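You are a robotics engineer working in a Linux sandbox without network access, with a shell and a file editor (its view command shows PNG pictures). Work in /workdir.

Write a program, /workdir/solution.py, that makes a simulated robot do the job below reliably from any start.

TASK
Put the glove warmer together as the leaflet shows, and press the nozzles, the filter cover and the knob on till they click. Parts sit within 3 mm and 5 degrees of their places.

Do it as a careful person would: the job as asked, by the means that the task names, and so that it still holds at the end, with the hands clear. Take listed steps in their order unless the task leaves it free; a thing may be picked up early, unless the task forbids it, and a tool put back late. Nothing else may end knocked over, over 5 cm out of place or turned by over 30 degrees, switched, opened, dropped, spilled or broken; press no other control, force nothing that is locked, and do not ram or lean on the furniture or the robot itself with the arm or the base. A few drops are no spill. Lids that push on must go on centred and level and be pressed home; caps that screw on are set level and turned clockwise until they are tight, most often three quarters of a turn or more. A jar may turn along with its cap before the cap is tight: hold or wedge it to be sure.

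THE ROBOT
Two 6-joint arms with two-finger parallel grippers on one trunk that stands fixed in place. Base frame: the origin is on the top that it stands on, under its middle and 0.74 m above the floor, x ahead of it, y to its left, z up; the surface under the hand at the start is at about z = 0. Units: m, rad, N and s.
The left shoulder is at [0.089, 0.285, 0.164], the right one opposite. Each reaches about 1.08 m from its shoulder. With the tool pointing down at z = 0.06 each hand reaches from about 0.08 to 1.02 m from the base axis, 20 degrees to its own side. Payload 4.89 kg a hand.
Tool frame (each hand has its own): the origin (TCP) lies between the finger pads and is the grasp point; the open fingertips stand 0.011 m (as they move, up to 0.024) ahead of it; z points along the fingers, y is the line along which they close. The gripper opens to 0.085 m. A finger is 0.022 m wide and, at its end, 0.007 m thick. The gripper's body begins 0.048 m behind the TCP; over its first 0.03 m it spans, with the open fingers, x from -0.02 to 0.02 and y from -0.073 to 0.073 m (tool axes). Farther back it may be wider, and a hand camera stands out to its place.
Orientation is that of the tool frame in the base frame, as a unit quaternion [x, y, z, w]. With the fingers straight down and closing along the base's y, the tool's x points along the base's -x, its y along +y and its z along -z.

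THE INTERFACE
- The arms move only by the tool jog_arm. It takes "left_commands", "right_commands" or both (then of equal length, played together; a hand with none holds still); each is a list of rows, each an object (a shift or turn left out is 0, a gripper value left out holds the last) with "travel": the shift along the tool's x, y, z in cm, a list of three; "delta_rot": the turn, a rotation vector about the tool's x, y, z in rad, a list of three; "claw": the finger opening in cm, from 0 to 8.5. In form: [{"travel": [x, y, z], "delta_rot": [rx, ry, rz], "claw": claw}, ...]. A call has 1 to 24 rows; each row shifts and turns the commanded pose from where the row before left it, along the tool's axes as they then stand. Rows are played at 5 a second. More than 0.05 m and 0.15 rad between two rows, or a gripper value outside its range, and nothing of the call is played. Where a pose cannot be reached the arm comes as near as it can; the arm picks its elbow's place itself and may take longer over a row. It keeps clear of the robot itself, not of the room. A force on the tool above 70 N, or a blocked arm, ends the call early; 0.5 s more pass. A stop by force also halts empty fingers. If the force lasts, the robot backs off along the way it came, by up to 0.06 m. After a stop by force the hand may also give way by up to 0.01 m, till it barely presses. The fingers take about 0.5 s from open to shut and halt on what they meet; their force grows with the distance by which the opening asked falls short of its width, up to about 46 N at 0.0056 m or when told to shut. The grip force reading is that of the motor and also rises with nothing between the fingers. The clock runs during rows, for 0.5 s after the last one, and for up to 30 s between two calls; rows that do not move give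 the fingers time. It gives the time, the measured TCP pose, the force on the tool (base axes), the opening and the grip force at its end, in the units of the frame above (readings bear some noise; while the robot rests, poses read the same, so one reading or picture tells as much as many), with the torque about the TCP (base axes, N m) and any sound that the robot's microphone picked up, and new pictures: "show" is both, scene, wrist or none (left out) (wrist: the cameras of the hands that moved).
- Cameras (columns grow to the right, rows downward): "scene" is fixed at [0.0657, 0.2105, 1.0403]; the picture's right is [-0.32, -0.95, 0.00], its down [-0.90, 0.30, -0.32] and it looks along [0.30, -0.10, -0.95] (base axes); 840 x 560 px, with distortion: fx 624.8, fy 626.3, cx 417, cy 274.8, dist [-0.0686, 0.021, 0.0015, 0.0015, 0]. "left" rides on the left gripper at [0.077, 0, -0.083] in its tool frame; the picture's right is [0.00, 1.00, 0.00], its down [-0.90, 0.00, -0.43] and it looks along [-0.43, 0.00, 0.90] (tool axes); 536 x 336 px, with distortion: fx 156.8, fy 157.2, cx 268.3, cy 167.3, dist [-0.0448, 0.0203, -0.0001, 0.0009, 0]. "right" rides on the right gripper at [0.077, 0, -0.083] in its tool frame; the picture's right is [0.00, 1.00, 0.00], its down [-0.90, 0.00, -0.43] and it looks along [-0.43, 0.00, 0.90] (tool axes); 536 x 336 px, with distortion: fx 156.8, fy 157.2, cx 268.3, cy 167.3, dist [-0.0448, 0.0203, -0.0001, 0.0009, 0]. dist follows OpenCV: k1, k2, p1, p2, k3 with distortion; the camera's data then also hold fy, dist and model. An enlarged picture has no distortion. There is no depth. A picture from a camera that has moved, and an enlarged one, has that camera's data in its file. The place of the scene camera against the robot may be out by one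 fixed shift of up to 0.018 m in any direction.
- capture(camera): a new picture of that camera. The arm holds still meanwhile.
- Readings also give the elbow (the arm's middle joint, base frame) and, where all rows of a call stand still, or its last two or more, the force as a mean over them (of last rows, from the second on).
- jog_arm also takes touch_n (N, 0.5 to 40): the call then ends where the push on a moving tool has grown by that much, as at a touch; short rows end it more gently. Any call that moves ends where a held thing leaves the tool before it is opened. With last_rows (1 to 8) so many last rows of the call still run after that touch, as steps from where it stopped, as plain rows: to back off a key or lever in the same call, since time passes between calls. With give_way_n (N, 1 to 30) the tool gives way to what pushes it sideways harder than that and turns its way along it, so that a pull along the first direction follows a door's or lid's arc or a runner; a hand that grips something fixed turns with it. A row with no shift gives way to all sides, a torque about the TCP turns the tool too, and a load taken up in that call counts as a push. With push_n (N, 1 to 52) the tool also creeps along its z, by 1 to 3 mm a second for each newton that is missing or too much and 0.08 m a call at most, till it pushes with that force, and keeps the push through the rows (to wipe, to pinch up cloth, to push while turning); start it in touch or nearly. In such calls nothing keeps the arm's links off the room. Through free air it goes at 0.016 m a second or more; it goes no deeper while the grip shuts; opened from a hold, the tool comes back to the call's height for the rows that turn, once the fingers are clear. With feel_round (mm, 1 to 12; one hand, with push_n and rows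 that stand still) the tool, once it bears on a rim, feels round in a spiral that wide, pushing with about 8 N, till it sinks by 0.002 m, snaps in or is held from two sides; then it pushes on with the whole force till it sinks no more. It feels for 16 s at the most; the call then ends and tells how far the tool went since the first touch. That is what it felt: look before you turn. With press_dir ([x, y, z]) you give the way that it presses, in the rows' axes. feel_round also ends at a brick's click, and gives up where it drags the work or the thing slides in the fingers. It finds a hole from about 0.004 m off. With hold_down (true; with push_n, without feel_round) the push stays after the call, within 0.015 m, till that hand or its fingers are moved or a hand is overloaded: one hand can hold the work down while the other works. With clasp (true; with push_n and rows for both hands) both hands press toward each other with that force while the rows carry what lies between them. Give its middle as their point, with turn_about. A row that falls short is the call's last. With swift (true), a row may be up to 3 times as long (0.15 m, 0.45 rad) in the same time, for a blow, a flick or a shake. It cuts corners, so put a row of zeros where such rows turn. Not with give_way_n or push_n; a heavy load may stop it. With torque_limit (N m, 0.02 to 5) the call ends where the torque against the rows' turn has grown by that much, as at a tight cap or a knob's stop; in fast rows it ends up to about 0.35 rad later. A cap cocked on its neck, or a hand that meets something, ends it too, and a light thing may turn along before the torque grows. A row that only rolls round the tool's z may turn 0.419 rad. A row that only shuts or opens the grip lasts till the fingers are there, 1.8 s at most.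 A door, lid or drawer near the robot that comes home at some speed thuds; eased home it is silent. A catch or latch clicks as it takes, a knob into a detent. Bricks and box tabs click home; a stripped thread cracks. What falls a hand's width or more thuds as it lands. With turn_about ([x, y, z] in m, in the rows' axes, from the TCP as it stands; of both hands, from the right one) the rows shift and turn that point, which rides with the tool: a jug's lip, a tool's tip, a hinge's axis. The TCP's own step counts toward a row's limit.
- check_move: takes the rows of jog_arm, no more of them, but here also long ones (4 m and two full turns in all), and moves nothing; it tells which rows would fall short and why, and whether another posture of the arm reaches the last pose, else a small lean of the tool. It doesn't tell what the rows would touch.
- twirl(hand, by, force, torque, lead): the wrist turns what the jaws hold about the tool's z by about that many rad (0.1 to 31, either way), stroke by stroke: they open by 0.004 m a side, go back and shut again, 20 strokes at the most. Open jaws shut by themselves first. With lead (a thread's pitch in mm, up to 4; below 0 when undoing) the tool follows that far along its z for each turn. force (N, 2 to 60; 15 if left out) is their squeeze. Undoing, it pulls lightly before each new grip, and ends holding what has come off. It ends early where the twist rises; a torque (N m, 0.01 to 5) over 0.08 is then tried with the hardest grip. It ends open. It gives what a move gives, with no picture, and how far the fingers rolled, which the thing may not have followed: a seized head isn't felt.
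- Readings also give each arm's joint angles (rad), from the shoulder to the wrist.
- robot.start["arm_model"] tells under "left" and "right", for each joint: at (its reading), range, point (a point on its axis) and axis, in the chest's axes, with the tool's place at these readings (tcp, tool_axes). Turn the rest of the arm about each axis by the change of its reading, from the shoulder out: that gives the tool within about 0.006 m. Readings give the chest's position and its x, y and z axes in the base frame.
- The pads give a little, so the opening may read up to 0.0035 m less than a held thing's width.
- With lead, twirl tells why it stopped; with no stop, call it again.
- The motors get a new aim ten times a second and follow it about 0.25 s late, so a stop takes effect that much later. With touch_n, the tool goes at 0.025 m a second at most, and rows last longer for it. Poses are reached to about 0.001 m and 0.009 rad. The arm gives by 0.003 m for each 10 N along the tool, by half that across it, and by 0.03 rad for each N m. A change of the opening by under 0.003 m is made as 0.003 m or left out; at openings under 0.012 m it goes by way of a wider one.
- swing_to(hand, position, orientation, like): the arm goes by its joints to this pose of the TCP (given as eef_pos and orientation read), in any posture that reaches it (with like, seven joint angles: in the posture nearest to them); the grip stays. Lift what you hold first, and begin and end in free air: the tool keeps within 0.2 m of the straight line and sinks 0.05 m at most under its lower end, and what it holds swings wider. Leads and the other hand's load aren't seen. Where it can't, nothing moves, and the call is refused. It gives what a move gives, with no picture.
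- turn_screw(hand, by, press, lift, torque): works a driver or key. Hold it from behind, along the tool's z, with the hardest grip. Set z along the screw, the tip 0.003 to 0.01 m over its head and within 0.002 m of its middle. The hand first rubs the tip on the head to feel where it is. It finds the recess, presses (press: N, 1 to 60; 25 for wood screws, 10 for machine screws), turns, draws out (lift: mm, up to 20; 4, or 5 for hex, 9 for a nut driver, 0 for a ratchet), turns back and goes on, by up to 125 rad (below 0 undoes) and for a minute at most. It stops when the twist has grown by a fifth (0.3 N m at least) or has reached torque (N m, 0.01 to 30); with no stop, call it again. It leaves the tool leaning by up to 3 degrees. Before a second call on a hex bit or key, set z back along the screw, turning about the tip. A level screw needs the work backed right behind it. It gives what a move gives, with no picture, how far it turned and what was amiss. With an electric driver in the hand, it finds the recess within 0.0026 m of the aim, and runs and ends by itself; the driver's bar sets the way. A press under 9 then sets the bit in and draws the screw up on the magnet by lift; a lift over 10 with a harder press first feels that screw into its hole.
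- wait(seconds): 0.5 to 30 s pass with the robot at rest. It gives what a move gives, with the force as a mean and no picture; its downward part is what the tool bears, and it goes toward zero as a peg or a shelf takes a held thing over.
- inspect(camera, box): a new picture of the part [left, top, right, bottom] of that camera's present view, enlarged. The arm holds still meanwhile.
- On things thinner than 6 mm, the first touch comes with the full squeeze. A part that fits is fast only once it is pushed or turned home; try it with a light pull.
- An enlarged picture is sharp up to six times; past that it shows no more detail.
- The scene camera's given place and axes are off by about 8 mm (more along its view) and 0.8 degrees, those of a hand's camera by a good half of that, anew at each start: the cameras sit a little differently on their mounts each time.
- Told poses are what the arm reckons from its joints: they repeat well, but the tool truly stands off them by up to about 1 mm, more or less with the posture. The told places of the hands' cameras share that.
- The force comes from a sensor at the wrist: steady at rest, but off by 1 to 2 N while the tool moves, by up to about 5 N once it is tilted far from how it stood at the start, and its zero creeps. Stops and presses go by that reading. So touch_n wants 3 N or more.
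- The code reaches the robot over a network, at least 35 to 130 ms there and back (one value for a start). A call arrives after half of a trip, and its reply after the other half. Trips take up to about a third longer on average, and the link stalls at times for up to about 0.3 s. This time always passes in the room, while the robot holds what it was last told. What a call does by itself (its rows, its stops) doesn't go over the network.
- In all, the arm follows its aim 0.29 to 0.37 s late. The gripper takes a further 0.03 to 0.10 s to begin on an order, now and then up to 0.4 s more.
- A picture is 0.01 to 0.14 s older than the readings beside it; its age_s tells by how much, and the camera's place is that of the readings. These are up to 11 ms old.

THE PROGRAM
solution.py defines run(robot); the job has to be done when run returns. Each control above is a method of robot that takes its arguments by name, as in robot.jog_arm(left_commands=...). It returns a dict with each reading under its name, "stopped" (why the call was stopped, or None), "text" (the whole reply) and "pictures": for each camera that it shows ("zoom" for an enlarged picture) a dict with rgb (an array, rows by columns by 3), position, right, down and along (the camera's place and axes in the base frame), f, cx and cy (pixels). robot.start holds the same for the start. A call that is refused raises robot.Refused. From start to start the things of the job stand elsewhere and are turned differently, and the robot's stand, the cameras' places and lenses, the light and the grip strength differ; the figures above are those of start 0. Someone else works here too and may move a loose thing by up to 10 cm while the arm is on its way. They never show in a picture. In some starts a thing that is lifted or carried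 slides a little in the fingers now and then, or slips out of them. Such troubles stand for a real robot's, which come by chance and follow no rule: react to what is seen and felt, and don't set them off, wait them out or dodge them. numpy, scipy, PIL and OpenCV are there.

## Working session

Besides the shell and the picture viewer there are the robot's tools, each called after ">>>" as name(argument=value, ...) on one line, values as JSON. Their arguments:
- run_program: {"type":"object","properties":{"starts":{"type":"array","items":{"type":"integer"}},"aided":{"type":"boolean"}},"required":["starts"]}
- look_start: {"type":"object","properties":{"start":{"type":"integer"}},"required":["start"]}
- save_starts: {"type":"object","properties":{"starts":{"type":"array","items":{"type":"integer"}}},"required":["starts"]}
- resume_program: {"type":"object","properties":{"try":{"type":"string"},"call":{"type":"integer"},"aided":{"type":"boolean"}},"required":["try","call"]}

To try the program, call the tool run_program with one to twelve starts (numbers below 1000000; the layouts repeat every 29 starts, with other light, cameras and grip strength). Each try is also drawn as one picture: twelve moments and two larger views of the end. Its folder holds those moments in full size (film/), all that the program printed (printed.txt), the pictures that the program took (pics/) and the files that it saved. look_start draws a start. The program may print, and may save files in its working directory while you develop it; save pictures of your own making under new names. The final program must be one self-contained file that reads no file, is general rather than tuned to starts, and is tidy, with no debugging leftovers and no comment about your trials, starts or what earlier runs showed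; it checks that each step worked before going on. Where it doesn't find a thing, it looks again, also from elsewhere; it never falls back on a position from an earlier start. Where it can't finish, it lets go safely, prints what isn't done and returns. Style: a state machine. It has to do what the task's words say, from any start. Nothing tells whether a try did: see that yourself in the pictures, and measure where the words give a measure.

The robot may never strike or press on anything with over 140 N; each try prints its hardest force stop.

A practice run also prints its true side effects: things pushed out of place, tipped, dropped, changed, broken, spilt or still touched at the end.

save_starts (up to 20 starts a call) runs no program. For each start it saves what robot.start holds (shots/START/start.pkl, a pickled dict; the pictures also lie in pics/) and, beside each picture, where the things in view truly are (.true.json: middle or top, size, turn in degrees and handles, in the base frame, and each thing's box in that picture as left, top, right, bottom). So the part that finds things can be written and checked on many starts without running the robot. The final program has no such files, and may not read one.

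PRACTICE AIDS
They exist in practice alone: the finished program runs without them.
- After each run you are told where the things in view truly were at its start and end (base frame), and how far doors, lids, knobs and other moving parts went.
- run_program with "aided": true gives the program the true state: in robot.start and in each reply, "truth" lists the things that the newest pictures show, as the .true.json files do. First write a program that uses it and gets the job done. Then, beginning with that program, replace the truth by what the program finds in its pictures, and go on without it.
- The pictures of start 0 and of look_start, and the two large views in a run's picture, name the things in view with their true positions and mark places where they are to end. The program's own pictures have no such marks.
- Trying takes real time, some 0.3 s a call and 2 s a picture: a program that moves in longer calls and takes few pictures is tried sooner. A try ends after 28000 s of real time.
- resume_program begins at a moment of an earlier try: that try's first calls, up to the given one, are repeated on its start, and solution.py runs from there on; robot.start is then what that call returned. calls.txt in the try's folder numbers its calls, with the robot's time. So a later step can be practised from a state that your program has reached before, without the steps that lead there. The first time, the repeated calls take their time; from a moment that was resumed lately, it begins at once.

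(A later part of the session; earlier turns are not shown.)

```bash
cd /workdir; ls; wc -l src/*.py; cat src/p1_model.py
```

```text
__pycache__
aided.py
an1.py
an10.py
an11.py
an12.py
an13.py
an2.py
an3.py
an4.py
an5.py
an6.py
an7.py
an8.py
an9.py
ba.py
build.sh
col1.py
dev.py
devrun.py
dv.py
ed.py
kin.py
main.py
mont.py
mv.py
pics
pr.sh
r1.py
runs
shots
sn.py
solution.py
src
start0
sv.py
t1.py
t2.py
t3.py
t4.py
t5.py
t6.py
th.py
tr.py
tr2.py
vd.py
w
  250 src/p1_model.py
  246 src/p2_plan.py
   88 src/p3_motion.py
  375 src/p4_vision.py
  164 src/p5_eyes.py
  160 src/p6_choose.py
  437 src/p7_job.py
 1720 total
"""Assembles the glove warmer in the leaflet's order, guided by the hand cameras and the wrist force."""
from collections import Counter, namedtuple
from dataclasses import dataclass, field
from enum import Enum, auto

import cv2
import numpy as np
from scipy.ndimage import gaussian_filter1d
from scipy.sparse.csgraph import dijkstra
from scipy.spatial.transform import Rotation

# ---------------------------------------------------------------------------------------------
# Geometry
# ---------------------------------------------------------------------------------------------
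EX, EY, EZ = np.eye(3)


def vec(*values):
    return np.array(values, float)


def norm(v):
    return np.linalg.norm(v, axis=-1)


def unit(v):
    return v / np.maximum(norm(v), 1e-12)[..., None]


def turn(rotvec):
    return Rotation.from_rotvec(rotvec).as_matrix()


def rotvec_of(matrix):
    return Rotation.from_matrix(matrix).as_rotvec()


def heading_of(v):
    return np.arctan2(v[1], v[0])


def wrap(angle):
    return (angle + np.pi) % (2 * np.pi) - np.pi


def pose(position=(0, 0, 0), rotation=np.eye(3)):
    matrix = np.eye(4)
    matrix[:3, :3], matrix[:3, 3] = rotation, position
    return matrix


def flat_pose(x, y, z=0.0, heading=0.0):
    return pose((x, y, z), turn(heading * EZ))


def inverse(frame):
    return pose(-frame[:3, :3].T @ frame[:3, 3], frame[:3, :3].T)


def shifted(frame, by):
    return pose(frame[:3, 3] + by, frame[:3, :3])


def gap_between(a, b):
    """The distance and the angle between two frames."""
    return norm((b - a)[:3, 3]), norm(rotvec_of(a[:3, :3].T @ b[:3, :3]))


def blend(a, b, share):
    return pose((a + share * (b - a))[:3, 3], a[:3, :3] @ turn(share * rotvec_of(a[:3, :3].T @ b[:3, :3])))


def apply(frame, points):
    return points @ frame[:3, :3].T + frame[:3, 3]


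def swing_between(a, b):
    """The smallest rotation that takes the direction a to the direction b."""
    axis = np.cross(a, b)
    return turn(unit(axis) * np.arctan2(norm(axis), a @ b))


def tool_axes(heading, lean=0.0):
    """Tool pointing down with its camera toward `heading`, the fingers leaning that way by `lean`."""
    side = vec(np.cos(heading), np.sin(heading), 0)
    x, z = np.cos(lean) * side + np.sin(lean) * EZ, np.sin(lean) * side - np.cos(lean) * EZ
    return np.column_stack([x, np.cross(z, x), z])


def circle(count):
    angles = np.arange(count) * 2 * np.pi / count
    return np.column_stack([np.cos(angles), np.sin(angles), np.zeros(count)])


# ---------------------------------------------------------------------------------------------
# The product: sizes in m. A part's frame lies in the middle of its foot, with z along its axis.
# The base's frame lies under its middle, with x along the row of sockets toward the timer.
# ---------------------------------------------------------------------------------------------
BASE_HALF = (0.150, 0.076)
DECK = 0.055
SOCKETS = [(x, 0.041) for x in (-0.111, -0.037, 0.037, 0.111)]
SOCKET_COLOURS = ("teal", "orange", "orange", "teal")
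SOCKET_OUTER, SOCKET_INNER, SOCKET_TOP, SOCKET_CHAMFER = 0.0215, 0.0164, 0.079, 0.002
WELL, WELL_INNER, WELL_OUTER, WELL_TOP = (-0.0995, -0.0355), 0.025, 0.028, 0.067
SHAFT, SHAFT_RADIUS, SHAFT_TOP = (0.108, -0.036), 0.003, 0.068
FRAME, FRAME_HALF, FRAME_TOP = (0.008, -0.037), (0.054, 0.029), 0.060
TRAY_HALF, TRAY_CORNER = (0.050, 0.025), 0.005
NECK, NECK_RADIUS, BORE = 0.014, 0.0126, 0.0102
COVER_RINGS, COVER_RING_WIDTH = (0.005, 0.011, 0.017, 0.023), 0.0024
CUP_FLOOR, CUP_TOP, CUP_RADIUS = 0.006, 0.022, 0.023  # the tube holder

# reach: how far above the part's foot the lowest corner of a fingertip lies in the usual grip.
Kind = namedtuple("Kind", "name colour radius height reach")
FILTER = Kind("air filter", "yellow", 0.023, 0.028, 0.015)
COVER = Kind("filter cover", "white", 0.028, 0.020, 0.004)
KNOB = Kind("timer knob", "red", 0.016, 0.020, 0.004)
TRAY = Kind("drip tray", "blue", 0.025, 0.020, 0.008)
LONG_TUBE = Kind("long tube", "white", 0.0159, 0.154, 0.112)
SHORT_TUBE = Kind("short tube", "white", 0.0159, 0.099, 0.057)
ORANGE_NOZZLE = Kind("orange nozzle", "orange", 0.019, 0.060, 0.010)
TEAL_NOZZLE = Kind("teal nozzle", "teal", 0.019, 0.048, 0.006)
TUBES = (LONG_TUBE, SHORT_TUBE)
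NOZZLES = (ORANGE_NOZZLE, TEAL_NOZZLE)
# The upper ends of the round parts, as (radius, depth under the top).
DOME = ((0.019, 0.020), (0.0132, 0.0054), (0.007, 0.0013), (0.001, 0))
CROWNS = {FILTER: ((0.0228, 0),), COVER: ((0.028, 0.0013), (0.0274, 0)), KNOB: ((0.0158, 0.0016), (0.0151, 0)),
          ORANGE_NOZZLE: DOME, TEAL_NOZZLE: DOME}

# Heights of the part's foot. seat: when it is home; mouth: where it begins to enter;
# proud: the most that it stands over its seat once it has entered.
Step = namedtuple("Step", "kind spot seat mouth proud clicks")
STEPS = (
    Step(FILTER, WELL, DECK, WELL_TOP, 0.005, False),
    Step(COVER, WELL, WELL_TOP + 0.002, DECK + FILTER.height, 0.006, True),
    Step(KNOB, SHAFT, DECK + 0.002, SHAFT_TOP, 0.005, True),
    Step(TRAY, FRAME, DECK, FRAME_TOP, 0.0025, False),
    *(Step(LONG_TUBE, SOCKETS[i], DECK, SOCKET_TOP, 0.006, False) for i in (2, 1)),
    *(Step(SHORT_TUBE, SOCKETS[i], DECK, SOCKET_TOP, 0.006, False) for i in (3, 0)),
    *(Step(nozzle, SOCKETS[i], DECK + tube.height - NECK, DECK + tube.height, 0.0115, True)
      for nozzle, tube, sockets in zip(NOZZLES, TUBES, ((1, 2), (0, 3))) for i in sockets),
)

LEAFLET_HALF_WIDTH, LEAFLET_DEPTH, LEAFLET_HEIGHT, LEAFLET_LEAN = 0.21, 0.193, 0.265, np.radians(28)

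# ---------------------------------------------------------------------------------------------
# The robot. The right arm is the mirror image of the left one.
# ---------------------------------------------------------------------------------------------
HANDS = ("left", "right")
OTHER = {"left": "right", "right": "left"}
MIRROR = {"left": vec(1, 1, 1), "right": vec(1, -1, 1)}
SHOULDER = vec(0.06, 0.42, 0.164)
UPPER_ARM, FOREARM, WRIST_OFFSET, WRIST_LINK, HAND_LENGTH = 0.425, 0.392, 0.134, 0.1, 0.242
SHOULDER_BULGE = 0.082  # radius of the housing at the root of the upper arm
JOINT_LOW = vec(-2.9, -0.85, 0.25, -1.1, 0.35, -3.0)
JOINT_HIGH = vec(2.9, 1.9, 2.66, 4.7, 2.79, 3.0)
FULL_OPENING, PAD_HALF_WIDTH = 0.085, 0.011
CAMERA_IN_TOOL = pose((0.0771, 0, -0.0832), vec((0, -0.9034, -0.4288), (1, 0, 0), (0, -0.4288, 0.9034)))


def forward(hand, joints):
    """Tool poses and the arm's key points for joint angles of shape (n, 6)."""
    q = np.atleast_2d(joints).T[..., None]
    out = np.cos(q[0]) * EX - np.sin(q[0]) * EY
    across = np.cross(EZ, out)

    def link(angle):
        return np.sin(angle) * out + np.cos(angle) * EZ

    pitch = q[1] + q[2] - q[3] + np.pi / 2
    elbow = SHOULDER + UPPER_ARM * link(q[1])
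    wrist = elbow + FOREARM * link(q[1] + q[2])
    centre = wrist - WRIST_OFFSET * across + WRIST_LINK * link(pitch)
    z = np.sin(q[4]) * link(pitch + np.pi / 2) - np.cos(q[4]) * across
    x = np.sin(q[5]) * np.cross(z, link(pitch)) - np.cos(q[5]) * link(pitch)
    m = MIRROR[hand]
    tools = np.tile(np.eye(4), (len(z), 1, 1))
    tools[:, :3] = np.stack([x * m, np.cross(z * m, x * m), z * m, (centre + HAND_LENGTH * z) * m], -1)
    return tools, (across * m, elbow * m, wrist * m, centre * m)


def backward(hand, tools):
    """Joint angles (n, 6) for tool poses, and which of them lie within the joints' ranges."""
    tools = np.asarray(tools).reshape(-1, 4, 4)
    x, z, tcp = (tools[:, :3, column] * MIRROR[hand] for column in (0, 2, 3))
    centre = tcp - HAND_LENGTH * z - SHOULDER
    radius = norm(centre[:, :2])
    swing = np.arctan2(centre[:, 1], centre[:, 0]) + np.arcsin(np.minimum(WRIST_OFFSET / radius, 1))
    out = np.cos(swing)[:, None] * EX + np.sin(swing)[:, None] * EY
    pitch = np.arctan2((z * out).sum(1), z[:, 2]) % (2 * np.pi) - np.pi / 2
    link = np.sin(pitch)[:, None] * out + np.cos(pitch)[:, None] * EZ
    wrist = centre - WRIST_LINK * link
    far, high = (wrist * out).sum(1), wrist[:, 2]
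    bend = (far ** 2 + high ** 2 - UPPER_ARM ** 2 - FOREARM ** 2) / (2 * UPPER_ARM * FOREARM)
    elbow = np.arccos(np.clip(bend, -1, 1))
    lift = np.arctan2(far, high) - np.arctan2(FOREARM * np.sin(elbow), UPPER_ARM + FOREARM * np.cos(elbow))
    joints = np.column_stack([
        -swing, lift, elbow, lift + elbow + np.pi / 2 - pitch,
        np.arccos(np.clip(-(z * np.cross(EZ, out)).sum(1), -1, 1)),
        np.arctan2((x * np.cross(z, link)).sum(1), -(x * link).sum(1))])
    return joints, (radius > WRIST_OFFSET + 0.02) & ((joints > JOINT_LOW) & (joints < JOINT_HIGH)).all(1)


def fingertip(opening):
    """How far the fingertips stand ahead of the TCP."""
    return np.sqrt(0.0575 ** 2 - (opening / 2 - 0.0055) ** 2) - 0.033


PAD_BALLS = 12


def hand_balls(opening):
    """Balls (x, y, z, radius) that fill the hand, in the tool frame; those of the pads come first."""
    half, tip = opening / 2, fingertip(opening)
    balls = [(x * wide, side * (half + radius), tip - back, radius)
             for wide, back, radius in ((0.0075, 0.0035, 0.0035), (0.004, 0.015, 0.0075), (0.004, 0.029, 0.0075))
             for x in (-1, 1) for side in (-1, 1)]
    for side in (-1, 1):
        balls += [(0, side * (half + 0.016), tip - 0.049, 0.016), (0, side * 0.018, -0.069, 0.021),
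                  (0, side * (0.043 + 0.15 * opening), -0.058, 0.018),
                  (0, side * (0.040 + 0.15 * opening), -0.078, 0.016)]
    balls += [(0, 0, z, 0.040) for z in (-0.118, -0.15, -0.18, -0.21)]
    balls += [(-0.044, 0, -0.092, 0.017), (-0.044, 0, -0.11, 0.017), (0.081, 0, -0.094, 0.024)]
    return np.array(balls)


def part_balls(kind):
    """Balls that fill a part, in its own frame."""
    if kind is TRAY:
        return np.array([(x, y, 0.01, 0.012) for x in np.linspace(-0.04, 0.04, 5) for y in (-0.015, 0.015)])
    if kind.height < 2 * kind.radius:
        r = kind.height / 2
        return np.array([(x, y, r, r) for x, y, _ in circle(8) * (kind.radius - r)])
    count = int(kind.height / kind.radius) + 1
    return np.array([(0, 0, z, kind.radius) for z in np.linspace(kind.radius, kind.height - kind.radius, count)])


def arm_rods(hand, joints):
    """The arm's links as rods (start, end, radius), from the foot to the wrist."""
    tools, (across, elbow, wrist, centre) = forward(hand, joints)
    shoulder = np.broadcast_to(SHOULDER * MIRROR[hand], across.shape)
    z = tools[:, :3, 2]
    return tools, [
        (shoulder - 0.12 * EZ, shoulder + 0.02 * EZ, 0.068),
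        (shoulder - 0.038 * across, shoulder - 0.158 * across, 0.061),
        (shoulder - 0.138 * across, elbow - 0.138 * across, 0.05),
        (elbow - 0.01 * across, elbow - 0.15 * across, 0.058),
        (elbow - 0.007 * across, wrist - 0.007 * across, 0.042),
        (wrist + 0.013 * across, wrist - WRIST_OFFSET * across, 0.042),
        (wrist - WRIST_OFFSET * across, centre, 0.042),
        (centre - 0.025 * z, centre + 0.03 * z, 0.042)]
```

```bash
cd /workdir; cat src/p2_plan.py
```

```text
# ---------------------------------------------------------------------------------------------
# What stands in the room, and how much room an arm has in it
# ---------------------------------------------------------------------------------------------
# A box with the half sizes `half` about `frame`, or a cylinder along its z if `round`.
Solid = namedtuple("Solid", "frame half round margin")
Grip = namedtuple("Grip", "opening load", defaults=(None,))  # load: balls of a held part, tool frame
MAST = Solid(flat_pose(-0.015, 0, 0.5), vec(0.035, 0.035, 0.5), True, 0.03)
MAST_FOOT = Solid(flat_pose(-0.015, 0, 0.05), vec(0.06, 0.06, 0.05), True, 0.015)
FIXTURES = [MAST, MAST_FOOT]
SELF_MARGIN, ARMS_MARGIN = 0.022, 0.04


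@dataclass(eq=False)
class Part:
    kind: Kind
    frame: np.ndarray
    step: Step = None  # the step whose place it has taken
    clicked: bool = False

    @property
    def foot(self):
        return self.frame[:3, 3]

    @property
    def axis(self):
        return self.frame[:3, 2]

    @property
    def middle(self):
        return self.foot + self.axis * self.kind.height / 2

    @property
    def upright(self):
        return self.axis[2] > 0.9

    def solid(self):
        half = TRAY_HALF if self.kind is TRAY else (self.kind.radius, self.kind.radius)
        return Solid(pose(self.middle, self.frame[:3, :3]), vec(*half, self.kind.height / 2),
                     self.kind is not TRAY, 0.003)


def block(frame, spot, half, bottom, top, is_round=False, margin=0.001):
    return Solid(frame @ flat_pose(*spot, (bottom + top) / 2), vec(*half, (top - bottom) / 2), is_round, margin)


@dataclass
class World:
    base: np.ndarray = None
    leaflet: np.ndarray = None  # the middle of the sheet's lower edge, with y pointing behind the sheet
    cups: list = field(default_factory=list)  # the places of the tube holder's cups
    parts: list = field(default_factory=list)

    def place_of(self, step):
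        return self.base @ flat_pose(*step.spot, step.seat)

    def part_at(self, step):
        return next((part for part in self.parts if part.step is step), None)

    def loose(self, kind=None):
        return [part for part in self.parts if not part.step and kind in (None, part.kind)]

    def missing(self):
        """The kinds of the parts whose whereabouts aren't known, once for each part."""
        kinds = [step.kind for step in STEPS]
        for part in self.parts:
            kinds.remove(part.kind)
        return kinds

    def has_room(self, part):
        return all(distance_to_solid(solid, part.middle) > 0.002 for solid in self.solids())

    def add(self, part):
        self.parts.append(part)
        if part.kind in TUBES and part.upright:
            self.cups.append(part.foot[:2])

    def move_base(self, base):
        """Puts the base, and the parts that sit on it, in a new place."""
        for part in self.parts:
            if part.step:
                part.frame = base @ inverse(self.base) @ part.frame
        self.base = base

    def part_solids(self, without=()):
        return [part.solid() for part in self.parts if part not in without]

    def socket_solids(self):
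        return [block(self.base, spot, (SOCKET_OUTER,) * 2, DECK, SOCKET_TOP, True) for spot in SOCKETS]

    def leaflet_solid(self):
        sheet = self.leaflet @ pose(rotation=turn(-LEAFLET_LEAN * EX))
        return block(sheet, (0, 0.08), (LEAFLET_HALF_WIDTH, 0.08), 0, LEAFLET_HEIGHT / np.cos(LEAFLET_LEAN), margin=0.006)

    def solids(self, without=()):
        found = FIXTURES + self.part_solids(without)
        found += [block(flat_pose(*cup), (0, 0), (0.036, 0.036), 0, CUP_FLOOR) for cup in self.cups]
        found += [block(flat_pose(*cup), (0, 0), (CUP_RADIUS,) * 2, 0, CUP_TOP, True) for cup in self.cups]
        if self.base is not None:
            found += [block(self.base, (0, 0), BASE_HALF, 0, DECK), block(self.base, FRAME, FRAME_HALF, DECK, FRAME_TOP),
                      block(self.base, WELL, (WELL_OUTER,) * 2, DECK, WELL_TOP, True),
                      block(self.base, SHAFT, (SHAFT_RADIUS,) * 2, DECK, SHAFT_TOP, True), *self.socket_solids()]
        if self.leaflet is not None:
            found.append(self.leaflet_solid())
        return found


def arm_solids(hand, joints):
    """Cylinders that cover an arm up to its wrist."""
    return [Solid(pose((start[0] + end[0]) / 2, swing_between(EZ, unit(end[0] - start[0]))),
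                  vec(radius, radius, norm(end[0] - start[0]) / 2 + radius / 2), True, 0.012)
            for start, end, radius in arm_rods(hand, joints)[1]]


def distance_to_solid(solid, points):
    local = np.abs((points - solid.frame[:3, 3]) @ solid.frame[:3, :3])
    if solid.round:
        beyond = np.stack([norm(local[..., :2]), local[..., 2]], -1) - solid.half[1:]
    else:
        beyond = local - solid.half
    return norm(np.maximum(beyond, 0)) + np.minimum(beyond.max(-1), 0) - solid.margin


def distance_to_rod(rod, points):
    start, end, radius = rod
    along, offset = (end - start)[:, None], points - start[:, None]
    share = np.clip((offset * along).sum(-1) / (along ** 2).sum(-1), 0, 1)
    return norm(offset - share[..., None] * along) - radius


def placed_balls(tools, balls):
    return balls[:, :3] @ tools[:, :3, :3].transpose(0, 2, 1) + tools[:, None, :3, 3], balls[:, 3]


def grip_balls(grip):
    return hand_balls(grip.opening) if grip.load is None else np.vstack([hand_balls(grip.opening), grip.load])


def lowest_point(tool, grip):
    centres, radii = placed_balls(tool[None], grip_balls(grip))
    return (centres[0, :, 2] - radii).min()


def rod_balls(rods):
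    counts = [int(norm(end[0] - start[0]) / (0.6 * radius)) + 2 for start, end, radius in rods]
    centres = [np.linspace(start, end, n, axis=1) for (start, end, _), n in zip(rods, counts)]
    return np.concatenate(centres, 1), np.repeat([rod[2] for rod in rods], counts)


class Space:
    """The room as one arm finds it, with the other arm at rest."""

    def __init__(self, hand, solids, other_joints=None, floor=0.0):
        """Things that aren't among the solids may reach up to `floor`."""
        self.hand, self.solids, self.floor, self.other_rods = hand, solids, floor, []
        if other_joints is not None:
            tools, self.other_rods = arm_rods(OTHER[hand], other_joints)
            tcp, z = tools[:, :3, 3], tools[:, :3, 2]
            self.other_rods.append((tcp - 0.04 * z, tcp - 0.12 * z, 0.09))

    def clearance(self, joints, grip):
        """The least free distance at each posture."""
        tools, rods = arm_rods(self.hand, joints)
        hand, hand_radii = placed_balls(tools, grip_balls(grip))
        links, link_radii = rod_balls(rods[1:])
        wrist, wrist_radii = rod_balls(rods[6:])
        points, radii = np.concatenate([hand, links], 1), np.r_[hand_radii, link_radii]
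        fingers_only = np.r_[np.zeros(PAD_BALLS), np.full(len(radii) - PAD_BALLS, 0.003)]
        free = points[..., 2] - 0.001
        for solid in self.solids:
            free = np.minimum(free, distance_to_solid(solid, points))
        for rod in self.other_rods:
            free = np.minimum(free, distance_to_rod(rod, points) - ARMS_MARGIN)
        free = (free - radii - fingers_only).min(1)
        for solid in self.solids[len(FIXTURES):]:
            free = np.minimum(free, distance_to_solid(solid, rods[2][0]) - SHOULDER_BULGE)
        for rod in rods[:3] + rods[4:5]:
            free = np.minimum(free, (distance_to_rod(rod, hand) - hand_radii).min(1) - SELF_MARGIN)
        free = np.minimum(free, (distance_to_rod(rods[2], wrist) - wrist_radii).min(1) - SELF_MARGIN)
        return np.minimum(free, (hand[..., 2] - hand_radii).min(1) - self.floor)

    def room_at(self, tools, grip):
        """Joint angles and clearance for tool poses; the clearance is -1 where they are out of reach."""
        joints, valid = backward(self.hand, tools)
        free = np.full(len(joints), -1.0)
        if valid.any():
            free[valid] = self.clearance(joints[valid], grip)
        return joints, free

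    def route(self, start, goal, grip):
        """The postures that lead from `start` to `goal` by a short, clear way, or None."""
        ends = np.array([start, goal])
        at_ends = self.clearance(ends, grip)
        for wanted, count in ((0.015, 40), (0.012, 160), (0.005, 240)):
            def clear(postures):
                from_ends = np.abs(postures[:, None] - ends).max(2)
                needed = np.minimum(wanted, (at_ends - 0.002 + 2 * wanted * from_ends).min(1))
                return self.clearance(postures, grip) > needed

            stops = self._stops(ends, count)
            nodes = np.vstack([ends, stops[clear(stops)]])
            tcp = forward(self.hand, nodes)[0][:, :3, 3]
            costs = norm(tcp[:, None] - tcp) + 0.15 * norm(nodes[:, None] - nodes) + 0.02
            passed = set()
            for _ in range(500):
                before, path = dijkstra(costs, indices=1, return_predecessors=True)[1], [0]
                while before[path[-1]] >= 0:
                    path.append(before[path[-1]])
                if path[-1] != 1:
                    break
                for leg in (leg for leg in zip(path, path[1:]) if leg not in passed):
                    if not clear(interpolate(self.hand, nodes[list(leg)], 0.012, 0.06)).all():
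                        costs[leg] = costs[leg[::-1]] = 0
                        break
                    passed.add(leg)
                else:
                    return nodes[path]
        return None

    def _stops(self, ends, count):
        """Postures to pass through: above both ends, and scattered over the way between them."""
        tools = forward(self.hand, ends)[0]
        outward = unit((tools[:, :3, 3] - SHOULDER * MIRROR[self.hand]) * vec(1, 1, 0))
        stops = [shifted(tool, rise * EZ + out * away) for tool, away in zip(tools, outward)
                 for rise, out in ((0.025, 0), (0.05, 0), (0.09, 0), (0.14, 0), (0.2, 0), (0.28, 0), (0.1, 0.06), (0.2, 0.1))]
        rng = np.random.default_rng(count)
        for shares in rng.uniform(size=(count, 2, 1)):
            tool, turned = forward(self.hand, ends[0] + shares * (ends[1] - ends[0]))[0]
            place = tool[:3, 3] + rng.uniform(0, 0.25) * (rng.uniform(-0.5, 0.5, 3) + EZ)
            stops.append(pose(place, tool_axes(heading_of(turned[:3, 0]), rng.uniform(-0.1, 0.5))))
        joints, valid = backward(self.hand, stops)
        return joints[valid]


def interpolate(hand, corners, stride, twist):
    """Postures along straight lines in joint space, no more than about `stride` m and `twist` rad apart."""
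    way = [corners[:1]]
    for start, end in zip(corners[:-1], corners[1:]):
        tools = forward(hand, np.linspace(start, end, 9))[0]
        length = 8 * norm(np.diff(tools[:, :3, 3], axis=0)).max()
        angle = 8 * norm(rotvec_of(tools[:-1, :3, :3].transpose(0, 2, 1) @ tools[1:, :3, :3])).max()
        count = max(length / stride, angle / twist, np.abs(end - start).max() / (1.5 * twist))
        if count > 1e-3:
            way.append(np.linspace(start, end, int(count) + 2)[1:])
    return np.concatenate(way)
```

```bash
cd /workdir; cat src/p3_motion.py
```

```text
# ---------------------------------------------------------------------------------------------
# Moving the arms
# ---------------------------------------------------------------------------------------------
class Trouble(Exception):
    """A step did not go as planned; the state machine decides what to try next."""


class NoWay(Trouble):
    """The arm hasn't moved, for want of a clear way."""


class Arms:
    """The robot's controls in terms of poses in the base frame."""

    def __init__(self, robot):
        self.robot, self.readings = robot, robot.start
        self.aim = {hand: self.tool(hand) for hand in HANDS}
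        self.clicked = False

    def tool(self, hand):
        return pose(self.readings[f"{hand}_eef_pos"], Rotation.from_quat(self.readings[f"{hand}_orientation"]).as_matrix())

    def joints(self, hand):
        return np.delete(self.readings[f"{hand}_joint angles"], 2)

    def opening(self, hand):
        return self.readings[f"{hand}_finger_gap"]

    def force(self, hand):
        return vec(*self.readings.get(f"{hand}_mean force", self.readings[f"{hand}_force"]))

    def note(self, reply):
        self.readings = reply
        self.clicked |= any(sound in str(reply.get("heard")) for sound in ("snap", "click"))
        return reply["stopped"]

    def rows_to(self, hand, tools):
        steps = [inverse(a) @ b for a, b in zip([self.aim[hand], *tools[:-1]], tools)]
        return [{"travel": (100 * step[:3, 3]).tolist(), "delta_rot": rotvec_of(step[:3, :3]).tolist()} for step in steps]

    def follow(self, hand, tools, opening=None, **options):
        """Plays one row for each pose; returns why the arm was stopped, or None."""
        for first in range(0, len(tools), 24):
            chunk = tools[first:first + 24]
            rows = self.rows_to(hand, chunk)
            if opening is not None:
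                rows[0]["claw"] = 100 * opening
            stopped = self.note(self.robot.jog_arm(**{f"{hand}_commands": rows}, **options))
            # Each move ends a little off by chance, so only half of a small miss is put down to the arm's sag.
            near = np.all(np.less(gap_between(chunk[-1], self.tool(hand)), (0.004, 0.03)))
            self.aim[hand] = blend(chunk[-1], self.tool(hand), 0.5 if near and not stopped else 1)
            if stopped:
                return stopped
        return None

    def line(self, hand, goal, stride=0.03, rest=1, **options):
        """Moves the tool along a straight line, then rests for some rows."""
        start = self.aim[hand]
        distance, angle = gap_between(start, goal)
        count = int(max(distance / stride, angle / 0.1)) + 1
        tools = [blend(start, goal, share) for share in np.arange(1, count + 1) / count]
        return self.follow(hand, tools + [goal] * rest, **options)

    def settle(self, hand, goal):
        """Takes out what a move has fallen short of its goal."""
        for _ in range(3):
            if np.any(np.greater(gap_between(goal, self.tool(hand)), (0.0008, 0.007))):
                self.line(hand, goal, rest=2)

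    def travel(self, hand, corners):
        way = interpolate(hand, corners, 0.04, 0.135)
        tools = list(forward(hand, way)[0])
        return self.follow(hand, tools[1:] + tools[-1:])

    def set_opening(self, hand, opening):
        return self.follow(hand, [self.aim[hand]] * 2, opening)

    def swing(self, hand, joints):
        """Goes to a posture by the joints, which also turns a wrist over."""
        tool = forward(hand, joints)[0][0]
        self.note(self.robot.swing_to(hand=hand, position=tool[:3, 3].tolist(), like=np.insert(joints, 2, 0).tolist(),
                                      orientation=Rotation.from_matrix(tool[:3, :3]).as_quat().tolist()))
        self.aim[hand] = self.tool(hand)

    def rest(self):
        self.note(self.robot.wait(seconds=0.5))
```

```bash
cd /workdir; cat src/p4_vision.py
```

```text
# ---------------------------------------------------------------------------------------------
# What things look like
# ---------------------------------------------------------------------------------------------
# Colours as (log red/green, log blue/green), in light that gives the table the first tone of wood.
PALETTE = {
    "wood": [(0.32, -0.53), (0.27, -0.44), (0.42, -0.70)],
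    "grey": [(0.03, -0.12)],
    "yellow": [(0.14, -0.95), (0.22, -1.5)],
    "orange": [(0.62, -0.75), (0.75, -1.25), (1.0, -1.0)],
    "sheen": [(0.5, -0.47), (0.33, -0.27), (0.21, -0.15)],
    "red": [(0.55, -0.2), (1.2, -0.3)],
    "teal": [(-0.5, -0.12), (-1.0, -0.12)],
    "blue": [(-0.25, 0.25), (-0.5, 0.55)],
}
# pieces: convex point sets with their colours. marks: points on edges in faces that look along +z,
# each with the direction that leads from the bright side to the dark one. Below `sunk` it is hidden.
Shape = namedtuple("Shape", "pieces marks sunk", defaults=(-1,))
NO_MARKS = np.zeros((0, 2, 3))


def lathe(profile, spot=(0, 0)):
    return np.vstack([circle(48) * radius + (*spot, z) for radius, z in profile])


def box_corners(xs, ys, zs):
    return vec(*((x, y, z) for x in xs for y in ys for z in zs))


def hull_of(solid):
    x, y, z = solid.half + solid.margin
    return apply(solid.frame, lathe([(x, -z), (x, z)]) if solid.round else box_corners((-x, x), (-y, y), (-z, z)))


def ring_marks(radius, z, outward, spot=(0, 0), count=32):
    return np.stack([circle(count) * radius + (*spot, z), circle(count) * outward], 1)


def base_shape():
    sockets = [(lathe([(SOCKET_OUTER, DECK), (SOCKET_OUTER, SOCKET_TOP)], spot), f"glossy {colour}")
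               for spot, colour in zip(SOCKETS, SOCKET_COLOURS)]
    ticks = []
    for angle in np.radians(np.arange(-30, 211, 30)):
        tick = flat_pose(*SHAFT, DECK, angle)
        ticks += [(apply(tick, vec(radius, side * 0.0008, 0)), side * tick[:3, 1])
                  for radius in (0.024, 0.027) for side in (-1, 1)]
        ticks += [(apply(tick, vec(0.0254 + side * 0.0033, 0, 0)), side * tick[:3, 0]) for side in (-1, 1)]
    return Shape(sockets, np.array(ticks))


def part_shape(kind):
    radius, height, marks = kind.radius, kind.height, NO_MARKS
    if kind is TRAY:
        corners = box_corners(*((TRAY_CORNER - half, half - TRAY_CORNER) for half in TRAY_HALF), (0,))
        wall = [(TRAY_CORNER, 0), (TRAY_CORNER, height - 0.001), (TRAY_CORNER - 0.0008, height)]
        pieces = [np.vstack([lathe(wall, corner[:2]) for corner in corners])]
    elif kind in TUBES:
        pieces = [lathe([(radius - 0.001, 0), (radius, 0.001), (radius, height - NECK)]),
                  lathe([(NECK_RADIUS, height - NECK), (NECK_RADIUS, height)])]
        marks = ring_marks(BORE, height, -1, count=48)
    else:
        pieces = [lathe([(CROWNS[kind][0][0], 0)] + [(r, height - depth) for r, depth in CROWNS[kind]])]
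    if kind is COVER:
        marks = np.vstack([ring_marks(ring + side * COVER_RING_WIDTH / 2, height, -side, count=16)
                           for ring in COVER_RINGS for side in (-1, 1)])
    return Shape([(piece, kind.colour) for piece in pieces], marks)


def leaflet_shape():
    top = LEAFLET_HEIGHT * vec(0, np.tan(LEAFLET_LEAN), 1)
    corners = [side * LEAFLET_HALF_WIDTH * EX + share * top for side in (-1, 1) for share in (0, 1)]
    return Shape([(np.array(corners), "white")], NO_MARKS)


def hand_pieces(opening):
    """Convex point sets, in the tool frame, that cover the hand as its camera sees it."""
    half, tip = opening / 2, fingertip(opening)
    pieces = [box_corners((-0.02, 0.02), (-0.073, 0.073), (-0.06, -0.048)),
              box_corners((-0.02, 0.03), (-0.073, 0.073), (-0.09, -0.06))]
    for side in (-1, 1):
        sections = [box_corners((-wide, wide), (side * inner, side * outer), (z,)) for wide, inner, outer, z in (
            (0.011, half, half + 0.008, tip), (0.011, half, half + 0.014, tip - 0.037),
            (0.015, half, half + 0.028, tip - 0.04), (0.02, 0.006, 0.062 + 0.15 * opening, -0.055))]
        pieces += [np.vstack(pair) for pair in zip(sections, sections[1:])]
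    return pieces


BASE_SHAPE, LEAFLET_SHAPE = base_shape(), leaflet_shape()
SHAPES = {step.kind: part_shape(step.kind) for step in STEPS}


# ---------------------------------------------------------------------------------------------
# Pictures
# ---------------------------------------------------------------------------------------------
def told_frame(picture):
    axes = np.column_stack([picture[name] for name in ("right", "down", "along")])
    return pose(picture["position"], Rotation.from_matrix(axes).as_matrix())


@dataclass
class Camera:
    mount: np.ndarray  # its told frame in the tool frame
    lens: dict  # the data of its plain pictures
    correction: np.ndarray = field(default_factory=pose)  # its true frame in the told one
    table: np.ndarray = None  # the table's colour in its pictures

    def box_around(self, tool, points):
        """The part of the plain picture to enlarge so as to see those of the points that are in it."""
        size = vec(*self.lens["rgb"].shape[1::-1])
        local = apply(inverse(tool @ self.mount @ self.correction), points)
        flat = local[:, :2] / np.maximum(local[:, 2:], 0.005)
        radial = np.minimum((flat ** 2).sum(1, keepdims=True), 3)
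        flat *= np.polyval([*self.lens["dist"][1::-1], 1], radial)
        pixels = np.clip(flat * self.lens["f"] + (self.lens["cx"], self.lens["cy"]), 0, size)
        half = size / 2 * np.clip(((np.ptp(pixels, axis=0) + 12) / size).max(), 1 / 6, 1)
        middle = np.clip((pixels.min(0) + pixels.max(0)) / 2, half, size - half)
        return np.r_[middle - half, middle + half].round().astype(int).tolist()


class View:
    """An undistorted picture of a hand camera."""

    def __init__(self, camera, picture, opening, arms=()):
        self.camera, self.told, self.opening, self.arms = camera, told_frame(picture), opening, list(arms)
        self.tool = self.told @ inverse(camera.mount)
        self.rgb = cv2.GaussianBlur(picture["rgb"].astype(np.float32), (0, 0), 0.8)
        self.focal, self.centre = picture["f"], vec(picture["cx"], picture["cy"])
        self.masks = {}
        if camera.table is None:
            tone = np.log(self.rgb + 8)
            wooden = norm(tone[..., ::2] - tone[..., 1:2] - PALETTE["wood"][0]) < 0.22
            camera.table = np.median(self.rgb[wooden & (self.open_area() > 0)], 0)

    @property
    def frame(self):
        return self.told @ self.camera.correction

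    @property
    def eye(self):
        return self.frame[:3, 3]

    def project(self, points):
        """The pixels and depths of points."""
        local = apply(inverse(self.frame), points)
        depth = np.maximum(local[..., 2], 0.005)
        return local[..., :2] / depth[..., None] * self.focal + self.centre, depth

    def sample(self, image, pixels, outside=0.0):
        places = np.clip(pixels, -1e4, 1e4).astype(np.float32).reshape(len(pixels), -1, 2)
        values = cv2.remap(image, places, None, cv2.INTER_LINEAR, borderValue=(outside,) * 3)
        return values.reshape(pixels.shape[:-1] + image.shape[2:])

    def mask(self, colour):
        """How surely each pixel has this colour, from 0 to 1."""
        if not self.masks:
            tone = np.log(self.rgb + 8) - np.log(self.camera.table + 8).astype(np.float32)
            chroma = tone[..., ::2] - tone[..., 1:2] + np.float32(PALETTE["wood"][0])
            away = {name: np.min([norm(chroma - np.float32(tone)) for tone in tones], 0) for name, tones in PALETTE.items()}
            second = np.sort(list(away.values()), 0)[:2]
            for name, distance in away.items():
                self.masks[name] = np.clip(0.5 + (second.sum(0) - 2 * np.minimum(distance, second[1])
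                                                  - np.maximum(distance - second[1], 0)) / 0.16, 0, 1)
            self.masks["white"] = self.masks["grey"] * np.minimum(np.exp(tone[..., 1]) / 1.3, 1)
            for name in ("orange", "red"):
                self.masks[name] = np.minimum(self.masks[name] + 0.7 * self.masks["sheen"], 1)
            for name in SOCKET_COLOURS:  # a highlight washes the colour out, but not to the deck's grey
                self.masks[f"glossy {name}"] = np.maximum(self.masks[name], 0.6 * (1 - self.masks["grey"]))
        return self.masks[colour]

    def open_area(self, screens=()):
        """1 where neither the hand nor any of the solids `screens` covers the picture."""
        area = np.ones(self.rgb.shape[:2], np.float32)
        for points in [apply(self.tool, piece) for piece in hand_pieces(self.opening)] + [*map(hull_of, screens)]:
            pixels, depth = self.project(points)
            if depth.max() > 0.02:
                cv2.fillConvexPoly(area, cv2.convexHull(np.clip(pixels, -2e4, 2e4).astype(np.int32)), 0)
        return cv2.erode(area, np.ones((7, 7), np.uint8), borderValue=0)


# ---------------------------------------------------------------------------------------------
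# Fitting a shape to the edges in pictures
# ---------------------------------------------------------------------------------------------
# support: the share of the edges in sight that were found; sight: the share that was in sight.
Fit = namedtuple("Fit", "frame support sight")
# The edge points in sight, the ways that move them along their normals, and what was found at them.
Edges = namedtuple("Edges", "points ways offsets worth sight")
NEAR_REACH, NEAR_SCALE = 0.0025, 0.0007  # m, and m for each pixel


def outline(view, points, count=72):
    """Points on the outline of a convex point set, the outward normals there, and its polygon."""
    pixels, depth = view.project(points)
    corners = cv2.convexHull(pixels.astype(np.float32), returnPoints=False)[:, 0]
    following = np.roll(corners, -1)
    sides = pixels[following] - pixels[corners]
    run = np.r_[0, np.cumsum(norm(sides) * (depth[corners] + depth[following]))]
    place = np.interp((np.arange(count) + 0.5) / count * run[-1], run, np.arange(len(run)))
    side, share = place.astype(int), place[:, None] % 1
    normals = unit(sides[side]) @ vec((0, -1), (1, 0))
    return points[corners[side]] * (1 - share) + points[following[side]] * share, normals, pixels[corners]


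def expected_edges(view, shape, frame, with_marks):
    """Yields the points, picture normals and inner colour (None for marks) of the shape's edges."""
    outlines = [outline(view, apply(frame, piece)) for piece, _ in shape.pieces]
    for (points, normals, polygon), (_, colour) in zip(outlines, shape.pieces):
        beyond, bare = view.project(points)[0] + 2 * normals, apply(inverse(frame), points)[:, 2] > shape.sunk
        for other in (other.astype(np.float32) for _, _, other in outlines if other is not polygon):
            bare &= [cv2.pointPolygonTest(other, pixel, False) < 0 for pixel in beyond.tolist()]
        yield points[bare], normals[bare], colour
    if with_marks and len(shape.marks):
        points, across = apply(frame, shape.marks[:, 0]), shape.marks[:, 1] @ frame[:3, :3].T
        along = view.project(points + 1e-4 * np.cross(across, frame[:3, 2]))[0] - view.project(points)[0]
        facing = unit(view.eye - points) @ frame[:3, 2] > 0.3
        yield points[facing], (unit(along) @ vec((0, -1), (1, 0)))[facing], None


def edge_offsets(view, points, normals, colour, reach):
    """How far out along its normal the edge near each point lies (m; nan where there is none), and how much it tells.

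    From near by an edge counts even where shade or gloss hides the part's colour, but it tells less.
    """
    pixels, depth = view.project(points)
    scale = depth / view.focal
    span = np.clip(reach / scale, 2.0, 60)
    steps = np.arange(-2 * int(span.max()) - 10, 2 * int(span.max()) + 11) / 2
    lines = pixels[:, None] + steps[:, None] * normals[:, None]
    sideways = normals[:, None, ::-1] * (1, -1)
    profile = sum(view.sample(view.rgb, lines + offset * sideways, np.nan) for offset in (-1, 0, 1)) / 3
    slope = gaussian_filter1d(profile, 1.5, 1, order=1)
    if colour is None:
        strength = -slope.mean(2) / (gaussian_filter1d(profile.mean(2), 3, 1) + 20) * 40
        coloured = weight = np.ones_like(strength)
    else:
        inside = view.sample(view.mask(colour), lines)
        inner, outer = np.roll(inside, 6, 1), np.roll(inside, -6, 1)
        strength, coloured = norm(slope), (inner - outer) / (inner + 0.3)
        weight = np.maximum(coloured, 0.45 * (1 - inner * outer) * (strength > 2) * (reach < NEAR_REACH) * (scale < NEAR_SCALE)[:, None])
    peak = (strength >= np.roll(strength, 1, 1)) & (strength > np.roll(strength, -1, 1))
    usable = peak & (np.abs(steps) <= span[:, None]) & (weight > 0.15) & (strength > 1)
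    merit = np.where(usable, np.sqrt(np.abs(strength)) * weight * (1 - 0.5 * (steps / span[:, None]) ** 2), 0)
    best, rows = np.clip(merit.argmax(1), 1, None), np.arange(len(points))
    before, at, after = (strength[rows, best + offset] for offset in (-1, 0, 1))
    fraction = 0.5 * (before - after) / np.minimum(before - 2 * at + after, -1e-6)
    return np.where(usable.any(1), (steps[best] + fraction / 2) * scale, np.nan), np.where(coloured[rows, best] > 0.15, 1, 0.4)


def measure(view, area, shape, frame, reach):
    found, total = [(np.zeros((0, 3)), np.zeros((0, 3)), np.zeros(0), np.zeros(0))], 0
    for points, normals, colour in expected_edges(view, shape, frame, reach < NEAR_REACH):
        total += len(points)
        seen = view.sample(area, view.project(points)[0]) > 0.99 if len(points) else []
        if np.any(seen):
            points, normals = points[seen], normals[seen]
            slant = ((view.project(points)[0] - view.centre) / view.focal * normals).sum(1)
            ways = np.column_stack([normals, -slant]) @ view.frame[:3, :3].T
            found.append((points, ways, *edge_offsets(view, points, normals, colour, reach)))
    points, *rest = map(np.concatenate, zip(*found))
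    return Edges(points, *rest, len(points) / max(total, 1))


def leverage(edges, pivot):
    """The change of each edge offset for a shift along, and a turn about, each axis of `pivot`."""
    return np.hstack([edges.ways @ pivot[:3, :3], np.cross(edges.points - pivot[:3, 3], edges.ways) @ pivot[:3, :3]])


def fit(views, areas, shape, frame, pivot, slack, reach, camera_slack=(0,) * 6):
    """Moves `frame` until the shape's edges meet those in the views, which must lie within `reach`.

    `slack` tells how freely it may shift along and turn about the axes of `pivot`. With `camera_slack`
    the mounting of the views' camera is corrected too.
    """
    slack, change = np.r_[slack, camera_slack], np.zeros(12)
    start, camera = inverse(pivot) @ frame, views[0].camera
    mounting = camera.correction
    blur = np.mean([norm(view.eye - frame[:3, 3]) / view.focal for view in views])
    reaches = [r for r in reach * 0.62 ** np.arange(12) if r > 0.0012] + [0.0012] * 2
    for reach in reaches:
        measures = [measure(view, area, shape, frame, reach) for view, area in zip(views, areas)]
        levers = np.vstack([np.hstack([leverage(edges, pivot), -leverage(edges, view.frame)])
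                            for view, edges in zip(views, measures)]) * slack
        offsets, worth = np.hstack([(edges.offsets, edges.worth) for edges in measures])
        levers, found, worth = (values[np.isfinite(offsets)] for values in (levers, offsets, worth))
        sight = max(edges.sight for edges in measures)
        if len(found) < 8:
            return Fit(frame, 0.0, sight)
        step, trust = np.zeros(12), 20 * len(views) / len(offsets) / 0.0002 ** 2
        for tolerance in np.maximum(reach * vec(1, 0.6, 0.4, 0.3), 0.0005 + 1.5 * blur):
            weighted = levers.T * trust / (1 + ((found - levers @ step) / tolerance) ** 2) ** 2
            step = np.linalg.solve(weighted @ levers + np.eye(12), weighted @ found - change)
        change += step
        moved = change * slack
        frame = pivot @ pose(moved[:3], turn(moved[3:6])) @ start
        camera.correction = mounting @ pose(moved[6:9], turn(moved[9:]))
    agreeing = np.abs(found - levers @ step) < 0.0005 + 0.6 * blur
    return Fit(frame, worth[agreeing].sum() / len(offsets), sight)


# ---------------------------------------------------------------------------------------------
# Searching the table
# ---------------------------------------------------------------------------------------------
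CELL = 0.004
TABLE_GRID = np.stack(np.meshgrid(np.arange(-0.1, 0.76, CELL), np.arange(-0.66, 0.8, CELL), [0.0], indexing="ij"), -1)[:, :, 0]
# A cue: points of a thing, all at one height, where a colour counts for it, or against it if weight < 0.
Cue = namedtuple("Cue", "colour weight points")


class TableMap:
    """The colours that a set of views shows in level planes over the table."""

    def __init__(self, views, areas):
        self.views, self.areas, self.planes = views, areas, {}

    def plane(self, colour, z):
        key = colour, round(z, 3)
        if key not in self.planes:
            total, count = 0, 0
            for view, area in zip(self.views, self.areas):
                pixels = view.project(TABLE_GRID + z * EZ)[0]
                seen = view.sample(area, pixels)
                total, count = total + seen * view.sample(view.mask(colour), pixels), count + seen
            self.planes[key] = total / np.maximum(count, 1)
        return self.planes[key]

    def search(self, cues, headings, count, apart, least):
        """The level poses at which the cues match best, with their scores."""
        scores = []
        for heading in headings:
            score = 0
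            for cue in cues:
                cells = np.round(cue.points @ turn(heading * EZ).T / CELL).astype(int)[:, :2]
                middle = np.abs(cells).max(0)
                kernel = np.zeros(2 * middle + 1, np.float32)
                np.add.at(kernel, tuple((cells + middle).T), cue.weight / len(cells))
                score = score + cv2.filter2D(self.plane(cue.colour, cue.points[0, 2]), -1, kernel,
                                             borderType=cv2.BORDER_CONSTANT)
            scores.append(score)
        best, chosen, found = np.max(scores, 0), np.argmax(scores, 0), []
        while len(found) < count and best.max() > least:
            cell = np.unravel_index(best.argmax(), best.shape)
            found.append((flat_pose(*TABLE_GRID[cell], headings[chosen[cell]]), best[cell]))
            best[norm(TABLE_GRID - TABLE_GRID[cell]) < apart] = 0
        return found


def row_of(xs, y, z):
    return box_corners(xs, (y,), (z,))


def base_cues():
    along = np.linspace(-0.14, 0.14, 15)
    rims = [Cue(colour, 0.25, circle(16) * (SOCKET_OUTER - 0.0025) + (*spot, SOCKET_TOP))
            for spot, colour in zip(SOCKETS, SOCKET_COLOURS)]
    return rims + [Cue("grey", 0.4, row_of(along, -0.04, DECK)), Cue("grey", -0.2, row_of(along, 0.11, DECK))]


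def leaflet_cues():
    along, slope = np.linspace(-1, 1, 21) * (LEAFLET_HALF_WIDTH - 0.006), np.tan(LEAFLET_LEAN)
    beside = (-LEAFLET_HALF_WIDTH - 0.012, LEAFLET_HALF_WIDTH + 0.012)
    return [Cue("grey", 0.4, row_of(along, 0.008 * slope, 0.008)), Cue("grey", -0.4, row_of(along, -0.008, 0)),
            Cue("white", 0.3, row_of(along, 0.12 * slope, 0.12)), Cue("white", 0.3, row_of(along, 0.24 * slope, 0.24)),
            Cue("grey", -0.1, row_of(beside, 0.008 * slope, 0.008))]


def part_cues(part):
    """Cuts through a part that rests at the origin, and a ring round the highest one."""
    solid, steps = part.solid(), np.arange(-24, 25) * CELL
    low, high = (extreme(hull_of(solid._replace(margin=0))[:, 2]) for extreme in (min, max))
    cues = []
    for share in (0.3, 0.6, 0.85):
        points = box_corners(steps, steps, (low + share * (high - low),))
        away = distance_to_solid(solid, points) + solid.margin
        cues.append(Cue(part.kind.colour, 1 / 3, points[away < -0.002]))
    return cues + [Cue(part.kind.colour, -0.6, points[np.abs(away - 0.012) < 0.003])]
```

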